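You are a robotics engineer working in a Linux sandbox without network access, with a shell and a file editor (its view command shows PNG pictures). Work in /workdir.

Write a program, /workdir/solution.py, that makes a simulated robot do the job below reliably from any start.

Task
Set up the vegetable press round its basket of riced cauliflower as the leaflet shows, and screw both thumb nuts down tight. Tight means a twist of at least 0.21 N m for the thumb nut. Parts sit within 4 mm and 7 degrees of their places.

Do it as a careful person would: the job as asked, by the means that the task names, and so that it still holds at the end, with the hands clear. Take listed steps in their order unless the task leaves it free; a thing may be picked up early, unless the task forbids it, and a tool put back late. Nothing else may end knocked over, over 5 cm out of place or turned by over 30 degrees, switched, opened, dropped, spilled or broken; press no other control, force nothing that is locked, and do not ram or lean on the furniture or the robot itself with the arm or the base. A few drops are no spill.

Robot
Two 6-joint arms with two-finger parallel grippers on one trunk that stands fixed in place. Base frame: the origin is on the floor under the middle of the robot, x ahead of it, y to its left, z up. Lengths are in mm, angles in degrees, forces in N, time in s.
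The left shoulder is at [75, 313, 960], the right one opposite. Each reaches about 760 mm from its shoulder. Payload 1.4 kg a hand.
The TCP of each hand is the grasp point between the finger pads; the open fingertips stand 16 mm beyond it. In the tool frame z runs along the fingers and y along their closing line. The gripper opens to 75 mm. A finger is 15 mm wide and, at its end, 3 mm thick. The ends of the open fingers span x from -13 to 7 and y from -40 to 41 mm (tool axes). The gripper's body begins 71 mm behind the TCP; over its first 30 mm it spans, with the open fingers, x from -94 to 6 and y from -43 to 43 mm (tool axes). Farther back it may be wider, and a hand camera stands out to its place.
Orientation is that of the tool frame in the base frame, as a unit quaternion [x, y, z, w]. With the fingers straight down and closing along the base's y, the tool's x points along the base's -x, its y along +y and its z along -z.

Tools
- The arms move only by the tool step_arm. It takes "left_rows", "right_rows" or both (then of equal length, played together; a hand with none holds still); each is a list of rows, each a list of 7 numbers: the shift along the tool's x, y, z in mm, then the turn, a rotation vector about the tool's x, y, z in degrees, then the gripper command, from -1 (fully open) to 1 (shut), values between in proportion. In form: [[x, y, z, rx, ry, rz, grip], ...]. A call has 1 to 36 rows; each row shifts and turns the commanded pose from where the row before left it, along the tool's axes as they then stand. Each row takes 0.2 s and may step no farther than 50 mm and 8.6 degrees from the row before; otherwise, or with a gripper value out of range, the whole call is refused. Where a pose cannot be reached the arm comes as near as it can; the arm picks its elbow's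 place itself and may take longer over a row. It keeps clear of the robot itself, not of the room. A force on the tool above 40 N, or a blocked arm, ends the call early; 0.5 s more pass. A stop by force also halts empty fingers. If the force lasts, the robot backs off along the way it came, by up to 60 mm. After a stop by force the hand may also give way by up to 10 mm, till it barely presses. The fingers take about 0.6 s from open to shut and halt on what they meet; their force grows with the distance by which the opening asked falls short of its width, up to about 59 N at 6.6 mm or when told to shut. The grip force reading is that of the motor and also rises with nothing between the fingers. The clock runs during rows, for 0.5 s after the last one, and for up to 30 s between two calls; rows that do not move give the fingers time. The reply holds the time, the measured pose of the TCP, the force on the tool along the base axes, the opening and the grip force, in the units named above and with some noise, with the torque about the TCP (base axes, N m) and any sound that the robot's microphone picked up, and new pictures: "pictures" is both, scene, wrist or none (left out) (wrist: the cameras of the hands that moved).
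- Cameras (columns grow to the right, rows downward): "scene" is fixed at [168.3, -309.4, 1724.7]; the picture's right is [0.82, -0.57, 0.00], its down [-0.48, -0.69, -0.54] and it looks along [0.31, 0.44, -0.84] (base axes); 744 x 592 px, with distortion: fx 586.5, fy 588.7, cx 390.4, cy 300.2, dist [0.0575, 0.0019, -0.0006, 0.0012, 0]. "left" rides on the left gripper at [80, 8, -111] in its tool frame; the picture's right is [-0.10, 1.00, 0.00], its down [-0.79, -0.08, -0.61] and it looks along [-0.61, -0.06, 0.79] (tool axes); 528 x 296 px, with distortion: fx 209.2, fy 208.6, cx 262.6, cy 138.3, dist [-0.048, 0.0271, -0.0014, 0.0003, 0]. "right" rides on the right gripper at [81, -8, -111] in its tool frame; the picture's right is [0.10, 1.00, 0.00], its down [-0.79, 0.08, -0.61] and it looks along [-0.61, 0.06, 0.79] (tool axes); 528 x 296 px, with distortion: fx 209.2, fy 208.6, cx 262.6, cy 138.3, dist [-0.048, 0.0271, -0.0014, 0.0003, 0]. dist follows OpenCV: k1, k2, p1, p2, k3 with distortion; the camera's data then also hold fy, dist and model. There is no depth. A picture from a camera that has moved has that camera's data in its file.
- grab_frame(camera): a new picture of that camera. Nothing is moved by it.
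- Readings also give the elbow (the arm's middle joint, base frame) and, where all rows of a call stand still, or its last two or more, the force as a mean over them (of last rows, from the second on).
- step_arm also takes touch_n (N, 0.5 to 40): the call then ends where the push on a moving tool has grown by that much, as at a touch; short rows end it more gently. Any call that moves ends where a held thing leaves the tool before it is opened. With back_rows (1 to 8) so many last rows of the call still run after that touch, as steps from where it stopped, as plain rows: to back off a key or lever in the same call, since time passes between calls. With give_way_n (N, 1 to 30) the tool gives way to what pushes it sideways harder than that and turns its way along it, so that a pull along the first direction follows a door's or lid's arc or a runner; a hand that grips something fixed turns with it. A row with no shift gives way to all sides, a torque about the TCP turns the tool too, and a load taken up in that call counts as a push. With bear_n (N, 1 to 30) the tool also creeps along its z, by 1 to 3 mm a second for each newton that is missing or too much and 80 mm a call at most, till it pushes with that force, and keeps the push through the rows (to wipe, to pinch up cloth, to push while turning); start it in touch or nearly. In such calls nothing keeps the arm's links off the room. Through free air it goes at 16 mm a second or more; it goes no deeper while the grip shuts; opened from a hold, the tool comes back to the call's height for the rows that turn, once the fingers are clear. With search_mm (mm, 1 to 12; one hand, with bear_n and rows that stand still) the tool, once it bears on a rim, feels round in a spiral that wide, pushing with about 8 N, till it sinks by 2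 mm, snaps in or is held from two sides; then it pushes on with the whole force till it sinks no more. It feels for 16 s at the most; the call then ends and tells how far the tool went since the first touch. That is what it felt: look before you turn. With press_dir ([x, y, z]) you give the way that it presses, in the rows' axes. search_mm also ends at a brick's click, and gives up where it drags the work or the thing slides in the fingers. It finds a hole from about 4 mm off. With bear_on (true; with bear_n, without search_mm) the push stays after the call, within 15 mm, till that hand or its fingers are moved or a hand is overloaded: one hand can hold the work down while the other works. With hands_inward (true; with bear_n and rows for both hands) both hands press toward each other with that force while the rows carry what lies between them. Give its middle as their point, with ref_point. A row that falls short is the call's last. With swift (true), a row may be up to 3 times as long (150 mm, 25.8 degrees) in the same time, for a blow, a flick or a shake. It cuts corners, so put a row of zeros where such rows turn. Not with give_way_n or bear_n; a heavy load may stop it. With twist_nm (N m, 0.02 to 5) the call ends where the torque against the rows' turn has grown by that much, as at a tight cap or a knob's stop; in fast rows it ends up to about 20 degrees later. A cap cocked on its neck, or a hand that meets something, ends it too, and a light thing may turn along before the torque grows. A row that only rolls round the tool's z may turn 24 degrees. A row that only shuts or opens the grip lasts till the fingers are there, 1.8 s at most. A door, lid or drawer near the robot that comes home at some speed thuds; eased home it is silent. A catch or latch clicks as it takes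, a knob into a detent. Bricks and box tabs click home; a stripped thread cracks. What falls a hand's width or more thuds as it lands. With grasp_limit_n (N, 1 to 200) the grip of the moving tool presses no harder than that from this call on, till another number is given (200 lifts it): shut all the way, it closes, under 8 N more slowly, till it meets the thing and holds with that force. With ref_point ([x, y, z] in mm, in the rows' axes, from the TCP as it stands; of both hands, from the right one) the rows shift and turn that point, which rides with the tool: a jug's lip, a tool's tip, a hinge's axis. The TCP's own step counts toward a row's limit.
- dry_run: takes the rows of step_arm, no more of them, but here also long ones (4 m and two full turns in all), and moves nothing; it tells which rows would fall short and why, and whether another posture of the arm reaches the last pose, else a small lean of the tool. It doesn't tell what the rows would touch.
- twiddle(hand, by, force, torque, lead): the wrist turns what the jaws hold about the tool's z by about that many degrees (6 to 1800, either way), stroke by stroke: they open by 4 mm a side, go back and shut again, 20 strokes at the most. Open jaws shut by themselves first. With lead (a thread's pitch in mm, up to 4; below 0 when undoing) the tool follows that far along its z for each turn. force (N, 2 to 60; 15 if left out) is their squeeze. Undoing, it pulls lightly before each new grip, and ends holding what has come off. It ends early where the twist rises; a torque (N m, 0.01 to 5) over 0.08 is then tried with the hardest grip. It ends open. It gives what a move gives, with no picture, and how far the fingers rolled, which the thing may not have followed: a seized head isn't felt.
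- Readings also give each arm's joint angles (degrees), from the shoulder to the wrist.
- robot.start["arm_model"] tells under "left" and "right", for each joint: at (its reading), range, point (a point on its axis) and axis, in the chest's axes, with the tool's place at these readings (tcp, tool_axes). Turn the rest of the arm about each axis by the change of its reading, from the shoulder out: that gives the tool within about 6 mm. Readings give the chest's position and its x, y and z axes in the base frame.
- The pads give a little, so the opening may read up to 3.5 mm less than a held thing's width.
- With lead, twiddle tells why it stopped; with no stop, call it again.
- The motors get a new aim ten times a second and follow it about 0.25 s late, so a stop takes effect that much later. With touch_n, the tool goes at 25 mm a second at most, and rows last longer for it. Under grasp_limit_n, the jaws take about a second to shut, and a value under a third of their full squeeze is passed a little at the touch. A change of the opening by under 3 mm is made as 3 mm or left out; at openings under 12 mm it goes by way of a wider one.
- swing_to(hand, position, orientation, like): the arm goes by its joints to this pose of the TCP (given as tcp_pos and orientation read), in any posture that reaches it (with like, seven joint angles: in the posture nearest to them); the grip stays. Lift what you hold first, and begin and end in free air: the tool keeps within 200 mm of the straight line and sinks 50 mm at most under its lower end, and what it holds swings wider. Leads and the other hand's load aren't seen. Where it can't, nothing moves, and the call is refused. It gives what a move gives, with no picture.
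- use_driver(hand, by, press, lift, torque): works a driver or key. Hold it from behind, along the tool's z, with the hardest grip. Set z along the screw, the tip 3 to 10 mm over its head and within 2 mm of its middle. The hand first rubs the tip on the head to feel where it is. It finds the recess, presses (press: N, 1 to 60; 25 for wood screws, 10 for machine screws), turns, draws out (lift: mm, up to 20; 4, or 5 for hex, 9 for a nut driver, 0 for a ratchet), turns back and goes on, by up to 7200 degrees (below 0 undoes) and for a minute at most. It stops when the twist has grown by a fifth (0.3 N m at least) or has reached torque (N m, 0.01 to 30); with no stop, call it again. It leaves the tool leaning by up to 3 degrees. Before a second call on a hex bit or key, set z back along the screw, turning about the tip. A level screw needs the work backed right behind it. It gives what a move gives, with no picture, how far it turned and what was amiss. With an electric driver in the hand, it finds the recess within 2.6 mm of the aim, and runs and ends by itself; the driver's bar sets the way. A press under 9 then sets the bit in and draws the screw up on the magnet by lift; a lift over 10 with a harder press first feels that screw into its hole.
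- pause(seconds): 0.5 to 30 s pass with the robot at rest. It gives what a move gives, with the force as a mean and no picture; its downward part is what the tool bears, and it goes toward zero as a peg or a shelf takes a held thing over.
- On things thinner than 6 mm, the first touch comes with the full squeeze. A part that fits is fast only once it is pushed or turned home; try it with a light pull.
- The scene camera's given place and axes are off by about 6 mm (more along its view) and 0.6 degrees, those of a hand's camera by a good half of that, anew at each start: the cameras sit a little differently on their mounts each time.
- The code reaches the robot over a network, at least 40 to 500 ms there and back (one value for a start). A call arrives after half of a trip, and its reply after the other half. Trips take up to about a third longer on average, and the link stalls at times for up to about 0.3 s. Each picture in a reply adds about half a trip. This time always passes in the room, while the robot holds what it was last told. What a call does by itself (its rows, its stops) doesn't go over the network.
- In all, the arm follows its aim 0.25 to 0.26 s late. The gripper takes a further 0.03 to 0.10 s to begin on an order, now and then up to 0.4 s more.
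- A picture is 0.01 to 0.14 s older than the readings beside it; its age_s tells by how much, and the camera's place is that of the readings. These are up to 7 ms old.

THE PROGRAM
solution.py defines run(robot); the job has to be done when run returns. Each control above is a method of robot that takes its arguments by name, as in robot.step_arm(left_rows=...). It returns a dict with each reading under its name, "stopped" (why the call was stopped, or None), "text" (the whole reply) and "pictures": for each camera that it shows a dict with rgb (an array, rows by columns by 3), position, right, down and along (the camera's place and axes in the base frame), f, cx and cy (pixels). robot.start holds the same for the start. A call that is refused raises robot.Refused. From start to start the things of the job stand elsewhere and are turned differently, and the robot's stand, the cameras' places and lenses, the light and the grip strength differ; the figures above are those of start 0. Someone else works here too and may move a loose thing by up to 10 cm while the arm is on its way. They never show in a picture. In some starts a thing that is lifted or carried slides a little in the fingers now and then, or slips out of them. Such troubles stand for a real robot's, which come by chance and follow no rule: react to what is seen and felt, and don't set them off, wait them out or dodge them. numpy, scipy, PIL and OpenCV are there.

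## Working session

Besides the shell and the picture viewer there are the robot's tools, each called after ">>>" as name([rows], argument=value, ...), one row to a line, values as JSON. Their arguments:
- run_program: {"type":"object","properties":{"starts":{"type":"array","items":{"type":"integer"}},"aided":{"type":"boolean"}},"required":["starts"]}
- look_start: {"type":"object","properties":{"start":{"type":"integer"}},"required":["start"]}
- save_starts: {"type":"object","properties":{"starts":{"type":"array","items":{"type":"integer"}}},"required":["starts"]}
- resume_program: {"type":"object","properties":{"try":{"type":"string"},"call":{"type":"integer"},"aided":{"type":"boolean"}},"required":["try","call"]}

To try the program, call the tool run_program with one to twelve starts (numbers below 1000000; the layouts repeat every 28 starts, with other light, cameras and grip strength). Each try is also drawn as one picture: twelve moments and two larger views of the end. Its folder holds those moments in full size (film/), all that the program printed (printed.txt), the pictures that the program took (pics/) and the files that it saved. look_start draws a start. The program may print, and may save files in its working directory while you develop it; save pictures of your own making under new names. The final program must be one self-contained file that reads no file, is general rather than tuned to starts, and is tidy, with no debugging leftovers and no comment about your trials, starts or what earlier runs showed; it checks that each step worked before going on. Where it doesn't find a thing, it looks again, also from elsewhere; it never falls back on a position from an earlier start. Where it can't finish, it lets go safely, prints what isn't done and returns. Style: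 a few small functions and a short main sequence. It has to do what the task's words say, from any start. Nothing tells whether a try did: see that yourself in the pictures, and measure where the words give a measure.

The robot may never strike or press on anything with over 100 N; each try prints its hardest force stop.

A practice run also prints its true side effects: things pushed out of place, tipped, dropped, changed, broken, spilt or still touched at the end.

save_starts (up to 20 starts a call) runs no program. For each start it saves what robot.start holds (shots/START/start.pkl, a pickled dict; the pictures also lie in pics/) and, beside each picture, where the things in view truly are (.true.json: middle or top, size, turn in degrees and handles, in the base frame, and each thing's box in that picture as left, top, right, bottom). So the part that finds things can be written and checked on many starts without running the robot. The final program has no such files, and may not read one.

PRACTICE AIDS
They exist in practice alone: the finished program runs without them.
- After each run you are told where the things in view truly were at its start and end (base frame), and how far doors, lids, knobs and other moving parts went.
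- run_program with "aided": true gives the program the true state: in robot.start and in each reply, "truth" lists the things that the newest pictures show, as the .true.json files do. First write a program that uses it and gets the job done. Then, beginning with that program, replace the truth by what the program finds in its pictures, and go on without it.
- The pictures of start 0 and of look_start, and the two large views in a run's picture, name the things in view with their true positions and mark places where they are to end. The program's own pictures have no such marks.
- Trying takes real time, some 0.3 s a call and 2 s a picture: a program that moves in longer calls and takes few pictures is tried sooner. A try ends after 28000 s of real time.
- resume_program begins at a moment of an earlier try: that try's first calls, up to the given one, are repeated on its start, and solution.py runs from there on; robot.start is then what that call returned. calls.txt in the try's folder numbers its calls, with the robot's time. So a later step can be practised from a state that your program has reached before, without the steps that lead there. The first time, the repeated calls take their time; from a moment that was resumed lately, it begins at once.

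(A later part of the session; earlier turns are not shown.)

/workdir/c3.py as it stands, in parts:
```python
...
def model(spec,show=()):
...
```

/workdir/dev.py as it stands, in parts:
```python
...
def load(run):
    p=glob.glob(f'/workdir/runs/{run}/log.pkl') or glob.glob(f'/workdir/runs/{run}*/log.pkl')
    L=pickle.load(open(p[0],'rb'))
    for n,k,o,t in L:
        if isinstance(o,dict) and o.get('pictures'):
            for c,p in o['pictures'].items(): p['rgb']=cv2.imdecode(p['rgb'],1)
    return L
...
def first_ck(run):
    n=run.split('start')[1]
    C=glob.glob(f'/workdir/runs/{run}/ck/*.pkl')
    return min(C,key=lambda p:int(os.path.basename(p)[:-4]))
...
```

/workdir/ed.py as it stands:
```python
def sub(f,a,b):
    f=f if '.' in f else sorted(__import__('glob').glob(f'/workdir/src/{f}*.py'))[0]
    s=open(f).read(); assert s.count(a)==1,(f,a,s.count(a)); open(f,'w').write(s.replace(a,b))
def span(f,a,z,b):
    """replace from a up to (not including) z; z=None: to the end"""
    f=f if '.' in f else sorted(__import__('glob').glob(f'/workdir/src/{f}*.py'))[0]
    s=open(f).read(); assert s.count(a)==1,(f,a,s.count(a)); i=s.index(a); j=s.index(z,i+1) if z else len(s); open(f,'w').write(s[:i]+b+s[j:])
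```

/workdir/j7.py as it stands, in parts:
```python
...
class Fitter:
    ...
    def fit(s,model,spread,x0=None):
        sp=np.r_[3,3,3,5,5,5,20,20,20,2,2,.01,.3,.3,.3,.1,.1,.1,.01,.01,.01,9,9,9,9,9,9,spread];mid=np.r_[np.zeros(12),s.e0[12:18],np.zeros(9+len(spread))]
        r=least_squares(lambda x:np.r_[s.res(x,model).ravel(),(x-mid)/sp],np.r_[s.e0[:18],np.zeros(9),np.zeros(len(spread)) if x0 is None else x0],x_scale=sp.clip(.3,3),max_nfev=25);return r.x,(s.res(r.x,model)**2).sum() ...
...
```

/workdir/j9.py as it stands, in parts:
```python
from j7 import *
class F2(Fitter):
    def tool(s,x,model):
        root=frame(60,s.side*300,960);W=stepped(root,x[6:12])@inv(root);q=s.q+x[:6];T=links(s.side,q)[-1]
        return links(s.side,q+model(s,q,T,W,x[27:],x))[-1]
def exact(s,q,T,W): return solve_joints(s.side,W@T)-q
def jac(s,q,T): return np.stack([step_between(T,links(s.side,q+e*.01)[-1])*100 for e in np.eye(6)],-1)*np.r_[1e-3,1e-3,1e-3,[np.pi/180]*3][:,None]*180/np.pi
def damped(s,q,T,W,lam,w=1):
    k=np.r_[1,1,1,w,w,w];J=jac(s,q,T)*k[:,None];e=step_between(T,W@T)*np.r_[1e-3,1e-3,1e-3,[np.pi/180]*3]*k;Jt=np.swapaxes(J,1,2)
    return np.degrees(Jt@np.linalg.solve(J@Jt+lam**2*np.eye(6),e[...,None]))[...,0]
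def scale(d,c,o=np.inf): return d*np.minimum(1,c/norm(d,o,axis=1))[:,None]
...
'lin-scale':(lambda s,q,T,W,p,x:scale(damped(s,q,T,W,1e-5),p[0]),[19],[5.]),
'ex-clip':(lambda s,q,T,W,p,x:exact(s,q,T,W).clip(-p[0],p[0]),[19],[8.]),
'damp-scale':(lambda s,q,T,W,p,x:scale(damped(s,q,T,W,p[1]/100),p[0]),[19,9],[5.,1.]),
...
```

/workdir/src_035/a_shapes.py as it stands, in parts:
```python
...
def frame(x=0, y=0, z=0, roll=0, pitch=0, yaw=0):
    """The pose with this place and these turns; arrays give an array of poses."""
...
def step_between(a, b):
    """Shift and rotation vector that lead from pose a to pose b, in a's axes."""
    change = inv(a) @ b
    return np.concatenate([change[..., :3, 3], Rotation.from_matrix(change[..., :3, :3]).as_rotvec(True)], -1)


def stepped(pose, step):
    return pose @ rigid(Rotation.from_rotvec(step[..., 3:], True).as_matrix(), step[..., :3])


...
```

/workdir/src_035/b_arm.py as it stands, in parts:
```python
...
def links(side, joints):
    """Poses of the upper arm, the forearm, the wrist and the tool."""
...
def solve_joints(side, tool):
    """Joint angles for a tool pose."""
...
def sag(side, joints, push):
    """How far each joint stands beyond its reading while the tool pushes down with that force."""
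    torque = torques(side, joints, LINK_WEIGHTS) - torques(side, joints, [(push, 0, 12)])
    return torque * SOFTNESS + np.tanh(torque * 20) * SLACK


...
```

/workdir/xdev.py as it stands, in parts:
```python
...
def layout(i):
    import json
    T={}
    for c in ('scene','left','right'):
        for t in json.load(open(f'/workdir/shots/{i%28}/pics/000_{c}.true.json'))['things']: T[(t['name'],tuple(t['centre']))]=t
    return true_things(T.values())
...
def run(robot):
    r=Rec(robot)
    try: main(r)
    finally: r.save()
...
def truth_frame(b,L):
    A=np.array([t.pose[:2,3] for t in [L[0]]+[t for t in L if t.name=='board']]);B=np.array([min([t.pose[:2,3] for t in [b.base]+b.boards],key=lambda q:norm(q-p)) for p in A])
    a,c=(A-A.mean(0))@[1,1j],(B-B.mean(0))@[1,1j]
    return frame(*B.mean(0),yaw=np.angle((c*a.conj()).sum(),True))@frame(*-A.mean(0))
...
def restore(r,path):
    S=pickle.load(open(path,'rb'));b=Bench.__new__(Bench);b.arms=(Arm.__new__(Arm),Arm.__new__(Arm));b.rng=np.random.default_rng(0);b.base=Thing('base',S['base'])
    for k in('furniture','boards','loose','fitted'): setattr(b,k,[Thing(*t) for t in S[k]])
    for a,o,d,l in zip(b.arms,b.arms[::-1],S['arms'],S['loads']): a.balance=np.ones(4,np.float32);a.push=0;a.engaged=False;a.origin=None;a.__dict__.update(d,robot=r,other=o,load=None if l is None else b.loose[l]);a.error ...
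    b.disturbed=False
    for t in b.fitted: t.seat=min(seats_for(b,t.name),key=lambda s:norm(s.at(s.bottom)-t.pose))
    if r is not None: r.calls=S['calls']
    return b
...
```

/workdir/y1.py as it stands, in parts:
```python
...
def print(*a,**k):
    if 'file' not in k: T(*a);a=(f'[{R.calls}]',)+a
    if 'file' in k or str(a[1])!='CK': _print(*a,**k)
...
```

```bash
cd /workdir && python3 - <<'E'
from ed import *
sub('j9.py',"class F2(Fitter):\n","""class F2(Fitter):
    def __init__(s,run,side):
        super().__init__(run,side);b=restore(None,first_ck(run));W=inv(truth_frame(b,layout(int(run.split('start')[1]))));s.slabs=[W@p for p in s.slabs]
        root=frame(60,s.side*300,960);s.e0=s.e0.copy();s.e0[6:12]=step_between(root,W@stepped(root,s.e0[6:12]));s.e0[0]-=side*s.e0[11];s.e0[11]=0;s.W=W
""")
sub('j9.py',"'ex-clip':","'norm':(lambda s,q,T,W,p,x:scale(damped(s,q,T,W,1e-5),p[0],2),[19],[6.]),\n'ex-clip':")
E
(python3 j9.py lin,lin-scale,norm,damp-scale 036_start325:1 034_start298:1 034_start288:1 036_start307:-1 035_start305:1 > /tmp/a.txt & python3 j9.py lin,lin-scale,norm,damp-scale 033_start241:1 035_start297:1 036_start289:-1 034_start286:-1 > /tmp/b.txt; wait); cat /tmp/a.txt /tmp/b.txt
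```

```text
036_start325:1 191
 lin        21.04 [ -0.5  -1.3   1.1  -5.9  -2.7  -1.3 -16.7   1.7   3.3   0.1  -0.5] []
 lin-scale  15.96 [ -0.1  -0.6  -0.4  -4.9  -2.7  -1.2 -20.5   6.1   0.4   0.1  -0.7] [8.88]
 norm       15.84 [ -0.1  -0.6  -0.5  -4.8  -2.7  -1.2 -20.7   6.1  -0.1   0.1  -0.7] [11.35]
 damp-scale 15.92 [ -0.1  -0.6  -0.4  -4.9  -2.7  -1.2 -20.7   6.1   0.7   0.1  -0.7] [8.82 1.5 ]
034_start298:1 198
 lin        15.60 [-0.  -0.1  0.5  3.1 -0.5  0.3 15.6  1.2 -3.1 -0.  -1.3] []
 lin-scale  14.60 [ 0.  -0.1  0.6  3.1 -0.5  0.3 15.9  1.5 -3.4  0.  -1.4] [8.9]
 norm       14.59 [ 0.  -0.1  0.6  3.1 -0.5  0.3 15.8  1.5 -3.4  0.  -1.4] [10.42]
 damp-scale 14.60 [ 0.  -0.1  0.6  3.1 -0.5  0.3 15.9  1.5 -3.4  0.  -1.4] [ 8.9 -0. ]
034_start288:1 211
 lin        10.77 [  0.4  -0.5   0.5  -4.4   1.3  -2.8 -17.   -4.1   2.3  -0.1  -0.9] []
 lin-scale   9.42 [  0.4  -0.5   0.4  -4.4   1.3  -2.9 -17.1  -4.1   2.1  -0.1  -0.9] [9.57]
 norm        9.42 [  0.4  -0.5   0.4  -4.4   1.3  -2.9 -17.1  -4.1   2.2  -0.1  -0.9] [12.07]
 damp-scale  9.41 [  0.4  -0.4   0.4  -4.3   1.3  -2.9 -17.2  -4.1   2.1  -0.1  -0.9] [9.54 0.79]
036_start307:-1 162
 lin        11.22 [ 0.3 -0.4  0.5  3.2  0.   3.2 14.6 -2.1 -4.2  0.1 -1.2] []
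 lin-scale  10.87 [ 0.3 -0.4  0.5  3.2  0.   3.2 14.4 -2.1 -4.1  0.2 -1.3] [8.63]
 norm       10.87 [ 0.3 -0.4  0.5  3.2  0.   3.2 14.4 -2.1 -4.1  0.2 -1.3] [10.21]
 damp-scale 10.88 [ 0.3 -0.4  0.5  3.2  0.   3.2 14.4 -2.  -4.1  0.2 -1.3] [ 8.63 -0.09]
035_start305:1 171
 lin        14.38 [ 0.3 -0.2  0.   4.6  0.3  2.2 18.4  1.8 -4.  -0.1 -1. ] []
 lin-scale  14.10 [ 0.3 -0.2  0.1  4.5  0.3  2.2 18.3  1.4 -4.  -0.1 -1. ] [8.44]
 norm       14.13 [ 0.3 -0.2  0.1  4.5  0.3  2.2 18.3  1.7 -4.1 -0.1 -1. ] [10.12]
 damp-scale 14.11 [ 0.3 -0.2  0.1  4.5  0.3  2.2 18.3  1.5 -3.9 -0.1 -1. ] [ 8.46 -0.06]
033_start241:1 1088
 lin        26.84 [  0.1  -1.5   2.2  -7.   -2.7  -0.5 -13.7   6.3   7.    0.2  -0.3] []
 lin-scale  16.82 [  0.1  -0.8  -0.   -5.2  -2.7  -0.8 -20.1   5.6   0.7   0.1  -0.7] [8.22]
 norm       16.60 [  0.1  -0.8  -0.   -5.2  -2.7  -0.8 -20.1   5.6   1.    0.2  -0.7] [10.33]
 damp-scale 16.82 [  0.1  -0.8  -0.   -5.2  -2.7  -0.8 -20.2   5.6   0.6   0.1  -0.7] [8.23 0.03]
035_start297:1 252
 lin        21.34 [ -0.5  -1.7   1.1  -5.8  -2.7  -0.3 -16.9   2.4   2.9   0.3  -0.3] []
 lin-scale  15.82 [ -0.2  -0.8  -0.1  -5.1  -2.7  -0.3 -20.    5.5   0.8   0.2  -0.7] [8.47]
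 norm       15.75 [ -0.2  -0.8  -0.1  -5.1  -2.7  -0.3 -19.9   5.6   1.2   0.2  -0.7] [10.58]
 damp-scale 15.74 [ -0.2  -0.7  -0.1  -5.2  -2.7  -0.3 -20.9   5.6   0.9   0.2  -0.8] [8.55 1.88]
036_start289:-1 124
 lin        12.55 [-0.3 -0.7  0.4  2.9 -0.2 -1.  11.   2.1 -3.1 -0.1 -0.9] []
 lin-scale  12.17 [-0.2 -0.7  0.4  2.8 -0.2 -1.  11.7  1.2 -3.2 -0.  -0.9] [7.67]
 norm       12.20 [-0.2 -0.7  0.4  2.8 -0.2 -1.  11.7  1.2 -3.2 -0.  -0.9] [9.3]
 damp-scale 12.18 [-0.2 -0.7  0.4  2.8 -0.2 -1.  11.7  1.2 -3.  -0.  -0.9] [7.74 0.08]
034_start286:-1 131
 lin        12.57 [ -0.7  -0.2   0.3  -4.   -1.3   4.2 -15.8  -0.7   0.   -0.4  -1.6] []
 lin-scale  11.81 [ -0.6  -0.2   0.3  -3.9  -1.2   4.2 -15.5  -1.2  -0.2  -0.4  -1.7] [9.33]
 norm       11.80 [ -0.6  -0.2   0.3  -3.9  -1.2   4.2 -15.5  -1.2  -0.2  -0.4  -1.7] [12.04]
 damp-scale 10.98 [ -0.7   0.2  -0.1  -3.8  -1.2   4.2 -17.5  -1.3   0.1  -0.3  -1.8] [10.41  2.21]
```

```bash
cd /workdir && python3 - <<'E'
from ed import *
sub('j9.py',"'ex-clip':","""'inv':(lambda s,q,T,W,p,x:backward(s,q,W,p[0]),[19],[8.6]),
'inv-damp':(lambda s,q,T,W,p,x:backward(s,q,W,p[0],p[1]/100),[19,9],[8.6,1]),
'at-read':(lambda s,q,T,W,p,x:scale(damped(s,s.q,links(s.side,s.q)[-1],W,1e-5),p[0]),[19],[8.6]),
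'ex-clip':""")
sub('j9.py',"M2={","""def backward(s,q,W,c,lam=1e-5):
    d=0
    for _ in range(5): d=scale(damped(s,q+d,links(s.side,q+d)[-1],W,lam),c)
    return d
M2={""")
E
V=ex-scale,lin-scale,inv,at-read; (python3 j9.py $V 036_start325:1 034_start298:1 034_start288:1 036_start307:-1 035_start305:1 034_start286:-1 > /tmp/a.txt & python3 j9.py $V 033_start241:1 035_start297:1 > /tmp/b.txt; wait); cat /tmp/a.txt /tmp/b.txt | cut -c1-100
```

```text
036_start325:1 191
 ex-scale   16.46 [ -0.1  -0.5  -0.2  -5.1  -2.7  -1.2 -20.4   6.1   0.1   0.   -0.9] [8.6]
 lin-scale  15.96 [ -0.1  -0.6  -0.4  -4.9  -2.7  -1.2 -20.5   6.1   0.4   0.1  -0.7] [8.88]
 inv        17.52 [ -0.1  -0.6   0.1  -5.2  -2.6  -1.2 -20.3   6.3   1.    0.1  -0.8] [8.07]
 at-read    15.69 [ -0.1  -0.6  -0.3  -4.9  -2.7  -1.3 -19.9   5.7   0.8   0.1  -0.9] [8.63]
034_start298:1 198
 ex-scale   14.89 [-0.1 -0.1  0.6  3.1 -0.5  0.3 15.6  1.1 -2.7 -0.  -1.4] [9.5]
 lin-scale  14.60 [ 0.  -0.1  0.6  3.1 -0.5  0.3 15.9  1.5 -3.4  0.  -1.4] [8.9]
 inv        15.31 [-0.   0.   0.6  3.1 -0.4  0.3 15.5  1.4 -3.2 -0.  -1.5] [9.99]
 at-read    14.34 [ 0.  -0.   0.6  3.1 -0.4  0.3 16.1  1.5 -3.4 -0.  -1.5] [9.08]
034_start288:1 211
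 ex-scale    9.80 [  0.4  -0.2   0.3  -4.3   1.4  -2.9 -17.7  -3.4   2.   -0.2  -1. ] [8.97]
 lin-scale   9.42 [  0.4  -0.5   0.4  -4.4   1.3  -2.9 -17.1  -4.1   2.1  -0.1  -0.9] [9.57]
 inv        11.10 [  0.6  -0.2   0.3  -4.3   1.5  -2.9 -17.2  -2.2   2.3  -0.3  -1. ] [8.07]
 at-read     8.89 [  0.5  -0.3   0.4  -4.3   1.4  -2.8 -16.2  -3.5   1.9  -0.2  -1.1] [9.02]
036_start307:-1 162
 ex-scale   10.87 [ 0.3 -0.3  0.5  3.2  0.1  3.2 14.1 -2.4 -3.9  0.2 -1.3] [10.09]
 lin-scale  10.87 [ 0.3 -0.4  0.5  3.2  0.   3.2 14.4 -2.1 -4.1  0.2 -1.3] [8.63]
 inv        11.09 [ 0.3 -0.2  0.4  3.2  0.1  3.3 13.7 -2.7 -4.   0.3 -1.4] [9.67]
 at-read    10.67 [ 0.3 -0.3  0.5  3.2  0.1  3.3 14.7 -2.4 -4.3  0.2 -1.3] [8.83]
035_start305:1 171
 ex-scale   13.80 [ 0.3 -0.2  0.1  4.5  0.3  2.3 18.5  2.2 -3.9 -0.1 -1.1] [9.24]
 lin-scale  14.10 [ 0.3 -0.2  0.1  4.5  0.3  2.2 18.3  1.4 -4.  -0.1 -1. ] [8.44]
 inv        14.67 [ 0.3  0.   0.1  4.5  0.4  2.3 17.8  2.5 -4.3 -0.2 -1.2] [9.42]
 at-read    13.37 [ 0.3 -0.2  0.2  4.5  0.4  2.2 18.9  1.6 -4.3 -0.1 -1.2] [8.71]
034_start286:-1 131
 ex-scale   10.86 [ -0.8   0.1  -0.   -3.8  -1.2   4.2 -17.6  -1.2  -0.5  -0.2  -1.7] [10.8]
 lin-scale  11.81 [ -0.6  -0.2   0.3  -3.9  -1.2   4.2 -15.5  -1.2  -0.2  -0.4  -1.7] [9.33]
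 inv        11.62 [ -0.8   0.3  -0.2  -3.8  -1.1   4.1 -17.9  -1.9  -0.2  -0.1  -1.7] [10.24]
 at-read    11.56 [ -0.7  -0.1   0.4  -4.   -1.1   4.1 -15.5  -0.7  -0.1  -0.3  -1.7] [9.89]
033_start241:1 1088
 ex-scale   17.68 [  0.2  -0.7   0.2  -5.3  -2.7  -0.7 -20.    6.    1.    0.1  -0.8] [7.8]
 lin-scale  16.82 [  0.1  -0.8  -0.   -5.2  -2.7  -0.8 -20.1   5.6   0.7   0.1  -0.7] [8.22]
 inv        18.06 [  0.2  -0.8   0.4  -5.4  -2.7  -0.7 -19.6   6.2   1.1   0.1  -0.8] [7.34]
 at-read    16.50 [  0.1  -0.8   0.2  -5.2  -2.7  -0.8 -19.2   5.3   1.3   0.1  -0.8] [7.76]
035_start297:1 252
 ex-scale   15.88 [ -0.2  -0.6   0.1  -5.3  -2.7  -0.3 -20.9   5.6   1.4   0.1  -0.8] [8.35]
 lin-scale  15.82 [ -0.2  -0.8  -0.1  -5.1  -2.7  -0.3 -20.    5.5   0.8   0.2  -0.7] [8.47]
 inv        16.88 [ -0.2  -0.8   0.4  -5.5  -2.7  -0.3 -20.4   5.8   2.5   0.2  -0.7] [7.72]
 at-read    15.35 [ -0.1  -0.7   0.1  -5.1  -2.7  -0.3 -19.2   5.7   1.4   0.1  -0.8] [8.09]
```

```bash
cd /workdir && cat > j10.py <<'E'
from j9 import *
class F3(F2):
    def tool(s,x,model): return model(s,x,x[27:])
def turns(s,q,W,c=8.6):
    T=links(s.side,q)[-1];return scale((solve_joints(s.side,W(T))-q)*100,c)
def R(s,e): root=frame(60,s.side*300,960);return stepped(root,e)@inv(root)
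def motors(s): return s.q-sag(s.side,s.q,0)
t3=np.r_[1,1,1,0,0,0]
M3={'all':(lambda s,x,p:links(s.side,s.q+x[:6]+turns(s,s.q,lambda T:R(s,x[6:12]/100)@T))[-1],[]),
'all-m':(lambda s,x,p:links(s.side,s.q+x[:6]+turns(s,motors(s),lambda T:R(s,x[6:12]/100)@T))[-1],[]),
'shift':(lambda s,x,p:R(s,x[6:12]*(1-t3))@links(s.side,s.q+x[:6]+turns(s,s.q,lambda T:frame(*x[6:9]/100)@T))[-1],[]),
'shift+':(lambda s,x,p:R(s,np.r_[p,x[9:12]])@links(s.side,s.q+x[:6]+turns(s,s.q,lambda T:frame(*x[6:9]/100)@T))[-1],[9,9,9]),
'all+sag':(lambda s,x,p:links(s.side,s.q+x[:6]+s.tq*np.r_[0,p,0]+turns(s,s.q,lambda T:R(s,x[6:12]/100)@T))[-1],[1]*4),
}
if __name__=='__main__':
  for a in sys.argv[2:]:
    run,side=a.split(':');F=F3(run,int(side));print(a,len(F.q))
    for n,m in M3.items():
        if sys.argv[1]!='*' and n not in sys.argv[1].split(','): continue
        x,c=F.fit(*m);print(f' {n:10}{c:6.2f}',x[:11].round(1),x[27:].round(2),flush=True)
E
(python3 j10.py '*' 036_start325:1 034_start298:1 034_start288:1  035_start305:1 036_start304:1 > /tmp/a.txt & python3 j10.py '*' 033_start241:1 035_start297:1 > /tmp/b.txt; wait); cat /tmp/a.txt /tmp/b.txt | cut -c1-120
```

```text
036_start325:1 191
 all        15.68 [ -0.1  -0.6  -0.3  -4.9  -2.7  -1.3 -19.9   5.7   0.9   0.1  -0.9] []
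 all-m      15.75 [ -0.1  -0.5  -0.3  -4.9  -2.7  -1.2 -20.3   5.9   0.8   0.1  -0.8] []
 shift      18.04 [ -0.2  -0.3  -0.3  -5.1  -2.7  -1.2 -20.4   6.    3.4   0.   -0.8] []
 shift+     16.36 [ -0.4  -0.3  -0.6  -4.7  -2.7  -1.3 -21.5   8.4   8.2  -0.   -0.9] [ 0.62 -4.2  -7.35]
 all+sag    15.21 [ -0.1  -1.4   0.   -4.8  -2.7  -1.3 -18.7   5.3  -2.3   0.1  -0.9] [ 0.04 -0.01 -0.03 -0.11]
034_start298:1 198
 all        14.37 [-0.   0.   0.6  3.1 -0.4  0.3 15.4  1.2 -3.7 -0.  -1.6] []
 all-m      14.41 [-0.1  0.   0.6  3.1 -0.4  0.3 15.5  1.1 -3.7 -0.  -1.6] []
 shift      14.72 [ 0.   0.1  0.6  3.1 -0.4  0.3 15.7  1.6 -3.1 -0.  -1.6] []
 shift+     14.67 [ 0.   0.2  0.5  3.1 -0.4  0.3 16.2  2.3 -6.9 -0.  -1.6] [-0.61 -0.77  3.97]
 all+sag    13.64 [ 0.   0.3  0.6  3.2 -0.4  0.3 15.4  1.6 -4.1 -0.  -1.5] [-0.02 -0.05 -0.09 -0.36]
034_start288:1 211
 all         8.88 [  0.5  -0.3   0.4  -4.3   1.4  -2.8 -16.1  -3.2   2.   -0.2  -1.1] []
 all-m       8.83 [  0.5  -0.3   0.4  -4.3   1.4  -2.8 -16.2  -3.2   1.9  -0.2  -1.1] []
 shift       9.51 [  0.5  -0.3   0.4  -4.3   1.5  -2.8 -16.3  -3.5   2.6  -0.2  -1. ] []
 shift+      8.91 [  0.4  -0.2   0.4  -4.3   1.5  -2.9 -15.4  -4.1   3.8  -0.2  -1.1] [-1.6   0.25 -1.97]
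 all+sag     8.64 [  0.6  -0.2   0.5  -4.2   1.4  -2.8 -16.2  -3.1   1.6  -0.1  -1.1] [-0.   -0.03 -0.07 -0.02]
035_start305:1 171
 all        13.34 [ 0.3 -0.1  0.2  4.5  0.4  2.2 18.7  1.6 -4.3 -0.1 -1.2] []
 all-m      13.36 [ 0.3 -0.1  0.2  4.5  0.4  2.2 18.8  1.5 -4.3 -0.2 -1.3] []
 shift      13.86 [ 0.3 -0.   0.1  4.5  0.4  2.3 18.8  1.9 -4.  -0.1 -1.2] []
 shift+     13.72 [ 0.4 -0.1  0.2  4.5  0.4  2.3 16.9  4.3  1.5 -0.1 -1.2] [ 2.41 -2.18 -5.77]
 all+sag    13.04 [ 0.3  0.1  0.1  4.5  0.4  2.2 18.5  1.9 -4.  -0.1 -1.2] [-0.01 -0.   -0.09 -0.2 ]
036_start304:1 245
 all        11.93 [ 0.1 -0.   0.1 -1.7 -0.4  5.  -6.3  4.8  1.  -0.  -1.2] []
 all-m      11.89 [ 0.1 -0.1  0.1 -1.7 -0.4  5.  -6.3  4.8  0.9  0.  -1.1] []
 shift      11.83 [ 0.1 -0.1  0.1 -1.7 -0.4  5.  -6.4  4.7  1.   0.  -1.1] []
 shift+     11.69 [ 0.  -0.1  0.1 -1.7 -0.4  5.  -5.  10.6  6.5 -0.  -1.2] [-1.24 -5.99 -5.7 ]
 all+sag    11.61 [ 0.1  0.3  0.1 -1.7 -0.4  5.  -6.7  4.9  0.9  0.  -1.2] [-0.02 -0.02 -0.07 -0.14]
033_start241:1 1088
 all        16.85 [  0.1  -0.6  -0.2  -5.   -2.7  -0.8 -20.7   5.3  -1.    0.   -1. ] []
 all-m      16.79 [  0.1  -0.6  -0.2  -5.   -2.6  -0.8 -20.8   5.3  -1.1   0.1  -1. ] []
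 shift      20.26 [  0.1  -0.1   0.1  -5.5  -2.6  -0.7 -19.7   7.1   4.6  -0.1  -1. ] []
 shift+     19.12 [ -0.3  -0.4  -0.1  -5.1  -2.6  -0.9 -20.3   9.8   7.9  -0.1  -1. ] [-0.19 -5.51 -6.29]
 all+sag    16.68 [  0.1  -0.6   0.1  -5.   -2.7  -0.8 -20.6   5.2  -1.2   0.1  -1. ] [ 0.   -0.05 -0.04 -0.32]
035_start297:1 252
 all        15.50 [ -0.1  -0.6  -0.2  -5.   -2.7  -0.3 -19.9   5.7   0.1   0.1  -1. ] []
 all-m      15.49 [ -0.2  -0.6  -0.2  -5.   -2.7  -0.3 -19.9   5.6  -0.    0.1  -0.9] []
 shift      17.48 [ -0.3  -0.5   0.1  -5.3  -2.7  -0.3 -19.9   5.2   3.2   0.1  -0.8] []
 shift+     15.74 [ -0.5  -0.5  -0.1  -5.1  -2.7  -0.4 -21.2   7.9   8.   -0.   -1. ] [ 0.53 -4.2  -7.09]
 all+sag    15.20 [ -0.2  -0.8   0.3  -5.   -2.7  -0.3 -19.6   5.5  -0.7   0.1  -1. ] [ 0.01 -0.07  0.02 -0.35]
```

```bash
cd /workdir && cat > j11.py <<'E'
from j10 import *
out=[]
for f in sorted(glob.glob('lab/info/*'))[int(sys.argv[1])::2]:
    run=os.path.basename(f)[:-4]
    if '241' in run: continue
    for side in (1,-1):
        F=F3(run,side);x,c=F.fit(*M3['all']);y,d=F.fit(*M3['all+sag']);out.append((run,side,x,c,y,d))
pickle.dump(out,open(f'lab/arms{sys.argv[1]}.pkl','wb'))
E
(python3 j11.py 0 & python3 j11.py 1; wait); cat > j12.py <<'E'
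from dev import *
O=sum([pickle.load(open(f'lab/arms{k}.pkl','rb')) for k in (0,1)],[])
print('chi',np.mean([o[3] for o in O]),np.mean([o[5] for o in O]),'sag',np.mean([o[4][27:] for o in O],0).round(3)*10,np.std([o[4][27:] for o in O],0)*10)
X=np.array([o[2][:11]*[1,1,1,1,1,1,1,o[1],1,o[1],1] for o in O]);print(X.mean(0),X.std(0),sep='\n')
A=np.c_[X[:,:6],np.ones(len(X))];B=np.linalg.lstsq(A,X[:,6:],rcond=None)[0];print(B.T,(X[:,6:]-A@B).std(0),abs(X[:,6:]-A@B).max(0))
A=np.c_[X[:,3:6],np.ones(len(X))];Y=X[:,[0,1,2,6,7,8,9,10]];B=np.linalg.lstsq(A,Y,rcond=None)[0];print(B.T,(Y-A@B).std(0),abs(Y-A@B).max(0))
E
python3 j12.py
```

```text
chi 11.459253799796448 11.05671211217994 sag [-0.11 -0.24 -0.19 -1.16] [0.11 0.3  0.93 1.62]
[-0.12 -0.33  0.27 -0.26 -0.55 -0.07 -0.31  0.49 -1.11  0.02 -1.12]
[0.4  0.29 0.24 2.32 1.56 2.31 9.58 2.95 1.65 0.14 0.3 ]
[[ 1.55 -0.3   3.85  4.02 -0.41  0.05 -0.42]
 [ 5.91  0.18 -0.13  0.02 -2.77  0.59 -0.2 ]
 [-0.57  0.26  0.99 -0.66  0.07 -0.04 -1.49]
 [-0.22 -0.01 -0.02 -0.01 -0.   -0.01 -0.01]
 [-0.1  -0.89 -0.42  0.01  0.03  0.   -1.3 ]] [0.57 0.4  0.83 0.1  0.13] [1.6  1.04 2.14 0.27 0.38]
[[-0.02  0.24 -0.    0.01]
 [ 0.    0.01  0.   -0.32]
 [ 0.03  0.04 -0.    0.29]
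 [ 4.12  0.09  0.04  0.82]
 [-0.09 -1.37  0.57 -0.25]
 [-0.61 -0.02 -0.04 -1.29]
 [-0.01 -0.06 -0.01 -0.02]
 [-0.01 -0.02  0.   -1.14]] [0.16 0.29 0.21 0.98 1.02 0.86 0.11 0.3 ] [0.43 0.59 0.47 2.62 2.68 1.97 0.29 0.7 ]
```

```bash
cd /workdir && python3 - <<'E'
from ed import *
sub('j11.py',"x,c=F.fit(*M3['all']);y,d=F.fit(*M3['all+sag'])","F.q=F.q+F.tq*[0,-.01,-.02,0,-.1,0];y,d=x,c=F.fit(*M3['all'])")
E
(python3 j11.py 0 & python3 j11.py 1; wait); python3 j12.py; grep -n -E 'stretch|errors|root_error' src/*.py main.txt | cut -c1-140; cat b1.py b2.py | head -60
```

```text
chi 11.293174452118489 11.293174452118489 sag [] []
[-0.12 -0.11  0.26 -0.26 -0.55 -0.07 -0.59  0.68 -0.93  0.02 -1.14]
[0.4  0.28 0.22 2.33 1.56 2.31 9.62 2.94 1.64 0.14 0.3 ]
[[ 1.56 -0.39  4.27  4.03 -0.44  0.05 -0.74]
 [ 5.89  0.07 -0.04  0.04 -2.77  0.58 -0.1 ]
 [-0.24 -0.05  1.25 -0.66 -0.02 -0.03 -1.48]
 [-0.23 -0.01 -0.03 -0.02  0.   -0.01 -0.01]
 [-0.05 -0.95 -0.35  0.01  0.01  0.   -1.16]] [0.55 0.39 0.74 0.1  0.12] [1.55 1.02 1.4  0.28 0.35]
[[-0.02  0.24 -0.    0.01]
 [ 0.01  0.01  0.   -0.11]
 [ 0.03  0.04  0.    0.29]
 [ 4.12  0.09  0.06  0.54]
 [-0.07 -1.38  0.57 -0.06]
 [-0.62 -0.03 -0.02 -1.12]
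 [-0.01 -0.05 -0.01 -0.02]
 [-0.01 -0.02  0.   -1.16]] [0.16 0.27 0.2  1.01 1.02 0.79 0.11 0.29] [0.45 0.56 0.46 2.89 2.73 1.5  0.3  0.72]
src/b_arm.py:77:def stretch(joints):
src/b_arm.py:78:    """How far the arm is stretched straight ahead, up to about 1: the elbow's reading may be further off there."""
src/b_arm.py:89:        self.errors = np.zeros(19)  # of the joints' zeros, the root's pose, the camera's mount and the stretched elbow
src/b_arm.py:124:        return stepped(self.read_mount, self.errors[..., 12:18])
src/b_arm.py:127:    def root_error(self):
src/b_arm.py:128:        return stepped(self.root, self.errors[..., 6:12]) @ inv(self.root)
src/b_arm.py:130:    def joint_errors(self, joints):
src/b_arm.py:131:        return self.errors[..., :6] + (self.errors[..., 18] * stretch(joints))[..., None] * [0, 0, 1, 0, 0, 0]
src/b_arm.py:134:        return self.root_error @ links(self.side, joints + self.joint_errors(joints))[-1]
src/b_arm.py:137:        joints = solve_joints(self.side, inv(self.root_error) @ poses)
src/b_arm.py:138:        return joints - self.joint_errors(joints - self.joint_errors(joints))
src/c_sight.py:342:    arm.errors[12:18] = shifts[scores.argmax()]
src/c_sight.py:348:    """Searches for the arm's errors and the base's pose that explain the views; returns that pose."""
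src/c_sight.py:349:    known, edges = arm.errors[6:], [outline(base.shape, (inv(base.pose) @ view.camera)[:3, 3], 25) for view in views]
src/c_sight.py:352:        arm.errors = np.c_[trials[:, :6], np.tile(known, (len(trials), 1))]
src/c_sight.py:357:    arm.errors = np.r_[best[:6], known]
src/c_sight.py:362:    """Searches for the error of the stretched elbow that explains the views."""
src/c_sight.py:363:    views, scores = [view for view in views if view.arm is arm and stretch(view.joints)], {}
src/c_sight.py:365:        arm.errors[18] = error
src/c_sight.py:367:    arm.errors[18] = max(scores, key=scores.get)
src/c_sight.py:371:    """Fits the arms' errors and the landmarks' places on the table to all the views."""
src/c_sight.py:377:        for arm, errors in zip(arms, values[:38].reshape(2, 19)):
src/c_sight.py:378:            arm.errors = errors.copy()
src/c_sight.py:387:    values = np.concatenate([arm.errors for arm in arms] + [np.zeros(3 * len(landmarks))])
src/d_bench.py:64:    def watch(self, arm, target, distance, earlier=(), stretched=False):
src/d_bench.py:76:            merit += stretch(arm.read_joints(poses)) * (.8 if stretched else -.4)
src/d_bench.py:113:            arm.errors[:] = 0
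src/d_bench.py:119:            arm.errors[6:12] = step_between(arm.root, self.base.pose @ inv(pose) @ arm.root)
src/d_bench.py:142:                views.append(self.watch(arm, self.base.pose[:3, 3] + [0, 0, 50], 290, views[-1 - count:], stretched=count
src/d_bench.py:144:                views.append(self.watch(arm, (board.pose @ [x, arm.side * y, 10, 1])[:3], 250, views[-1:], stretched=True
src/e_plan.py:50:    risks = np.where(free, np.exp(-gaps.clip(-5) / [30, 12, 3]) @ [2, 2, 1.3] + abs(cant) / 20 + stretch(solve_joints(arm.s
"""spot benchmark on surveys: found + best false; saves cues"""
from dev import *
names=sys.argv[3].split(',') if len(sys.argv)>3 else list(LEANS);R=[]
for run in SURVEYS[::int(sys.argv[2])][int(sys.argv[1])::2]:
    b,V,T=labelled(run);b.loose=[];s=run;t0=time.time()
    for n in LEANS:
        U=[t for t in T if t.name==n]
        if n in names:
            F=[];left=list(U)
            for k in range(len(U)+1):
                TH=b.furniture+b.things+F;sc,P=spot(V,n,b.places,b.slabs,TH);p=Thing(n,P);F.append(p)
                u=min(U,key=lambda u:norm(u.middle-p.middle)) if U else None;e=norm(u.middle-p.middle) if U else 999;ok=e<12 and u in left
                if ok: left.remove(u)
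                R.append((run,n,k,ok,e,sc,P,cues(V,n,p.centred[None],TH,1)[0],u.tilt if ok else 0))
                if ok!=(k<len(U)): s+=f' | {n} {k} {"true" if ok else "FALSE"} {sc:.2f} e{e:.0f}'
            for u in left: s+=f' | MISSED {n} {likeness(V,n,u.centred[None],b.furniture+b.things,1)[0]:.2f}'
        b.loose+=U
    print(s,round(time.time()-t0),flush=True);pickle.dump(R,open(f'/tmp/b1_{sys.argv[1]}.pkl','wb'))
from dev import *
R=sum([pickle.load(open(f'/tmp/{sys.argv[1]}_{i}.pkl','rb')) for i in(0,1)],[])
for n in LEANS:
    t=[r for r in R if r[1]==n and r[3]];f=[r for r in R if r[1]==n and not r[3]]
    if t: print(f'{n:13} true',np.sort([r[5] for r in t])[:5],np.median([r[5] for r in t]).round(2),'false',-np.sort([-r[5] for r in f])[:5],np.median([r[5] for r in f]).round(2),'lean err>15:',sum(abs((lean(r[6])-r[8]+90)%180-90)>15 for r in t),'/',len(t),'\n     ',np.mean([r[7] for r in t],0),np.mean([r[7] for r in f],0))
```

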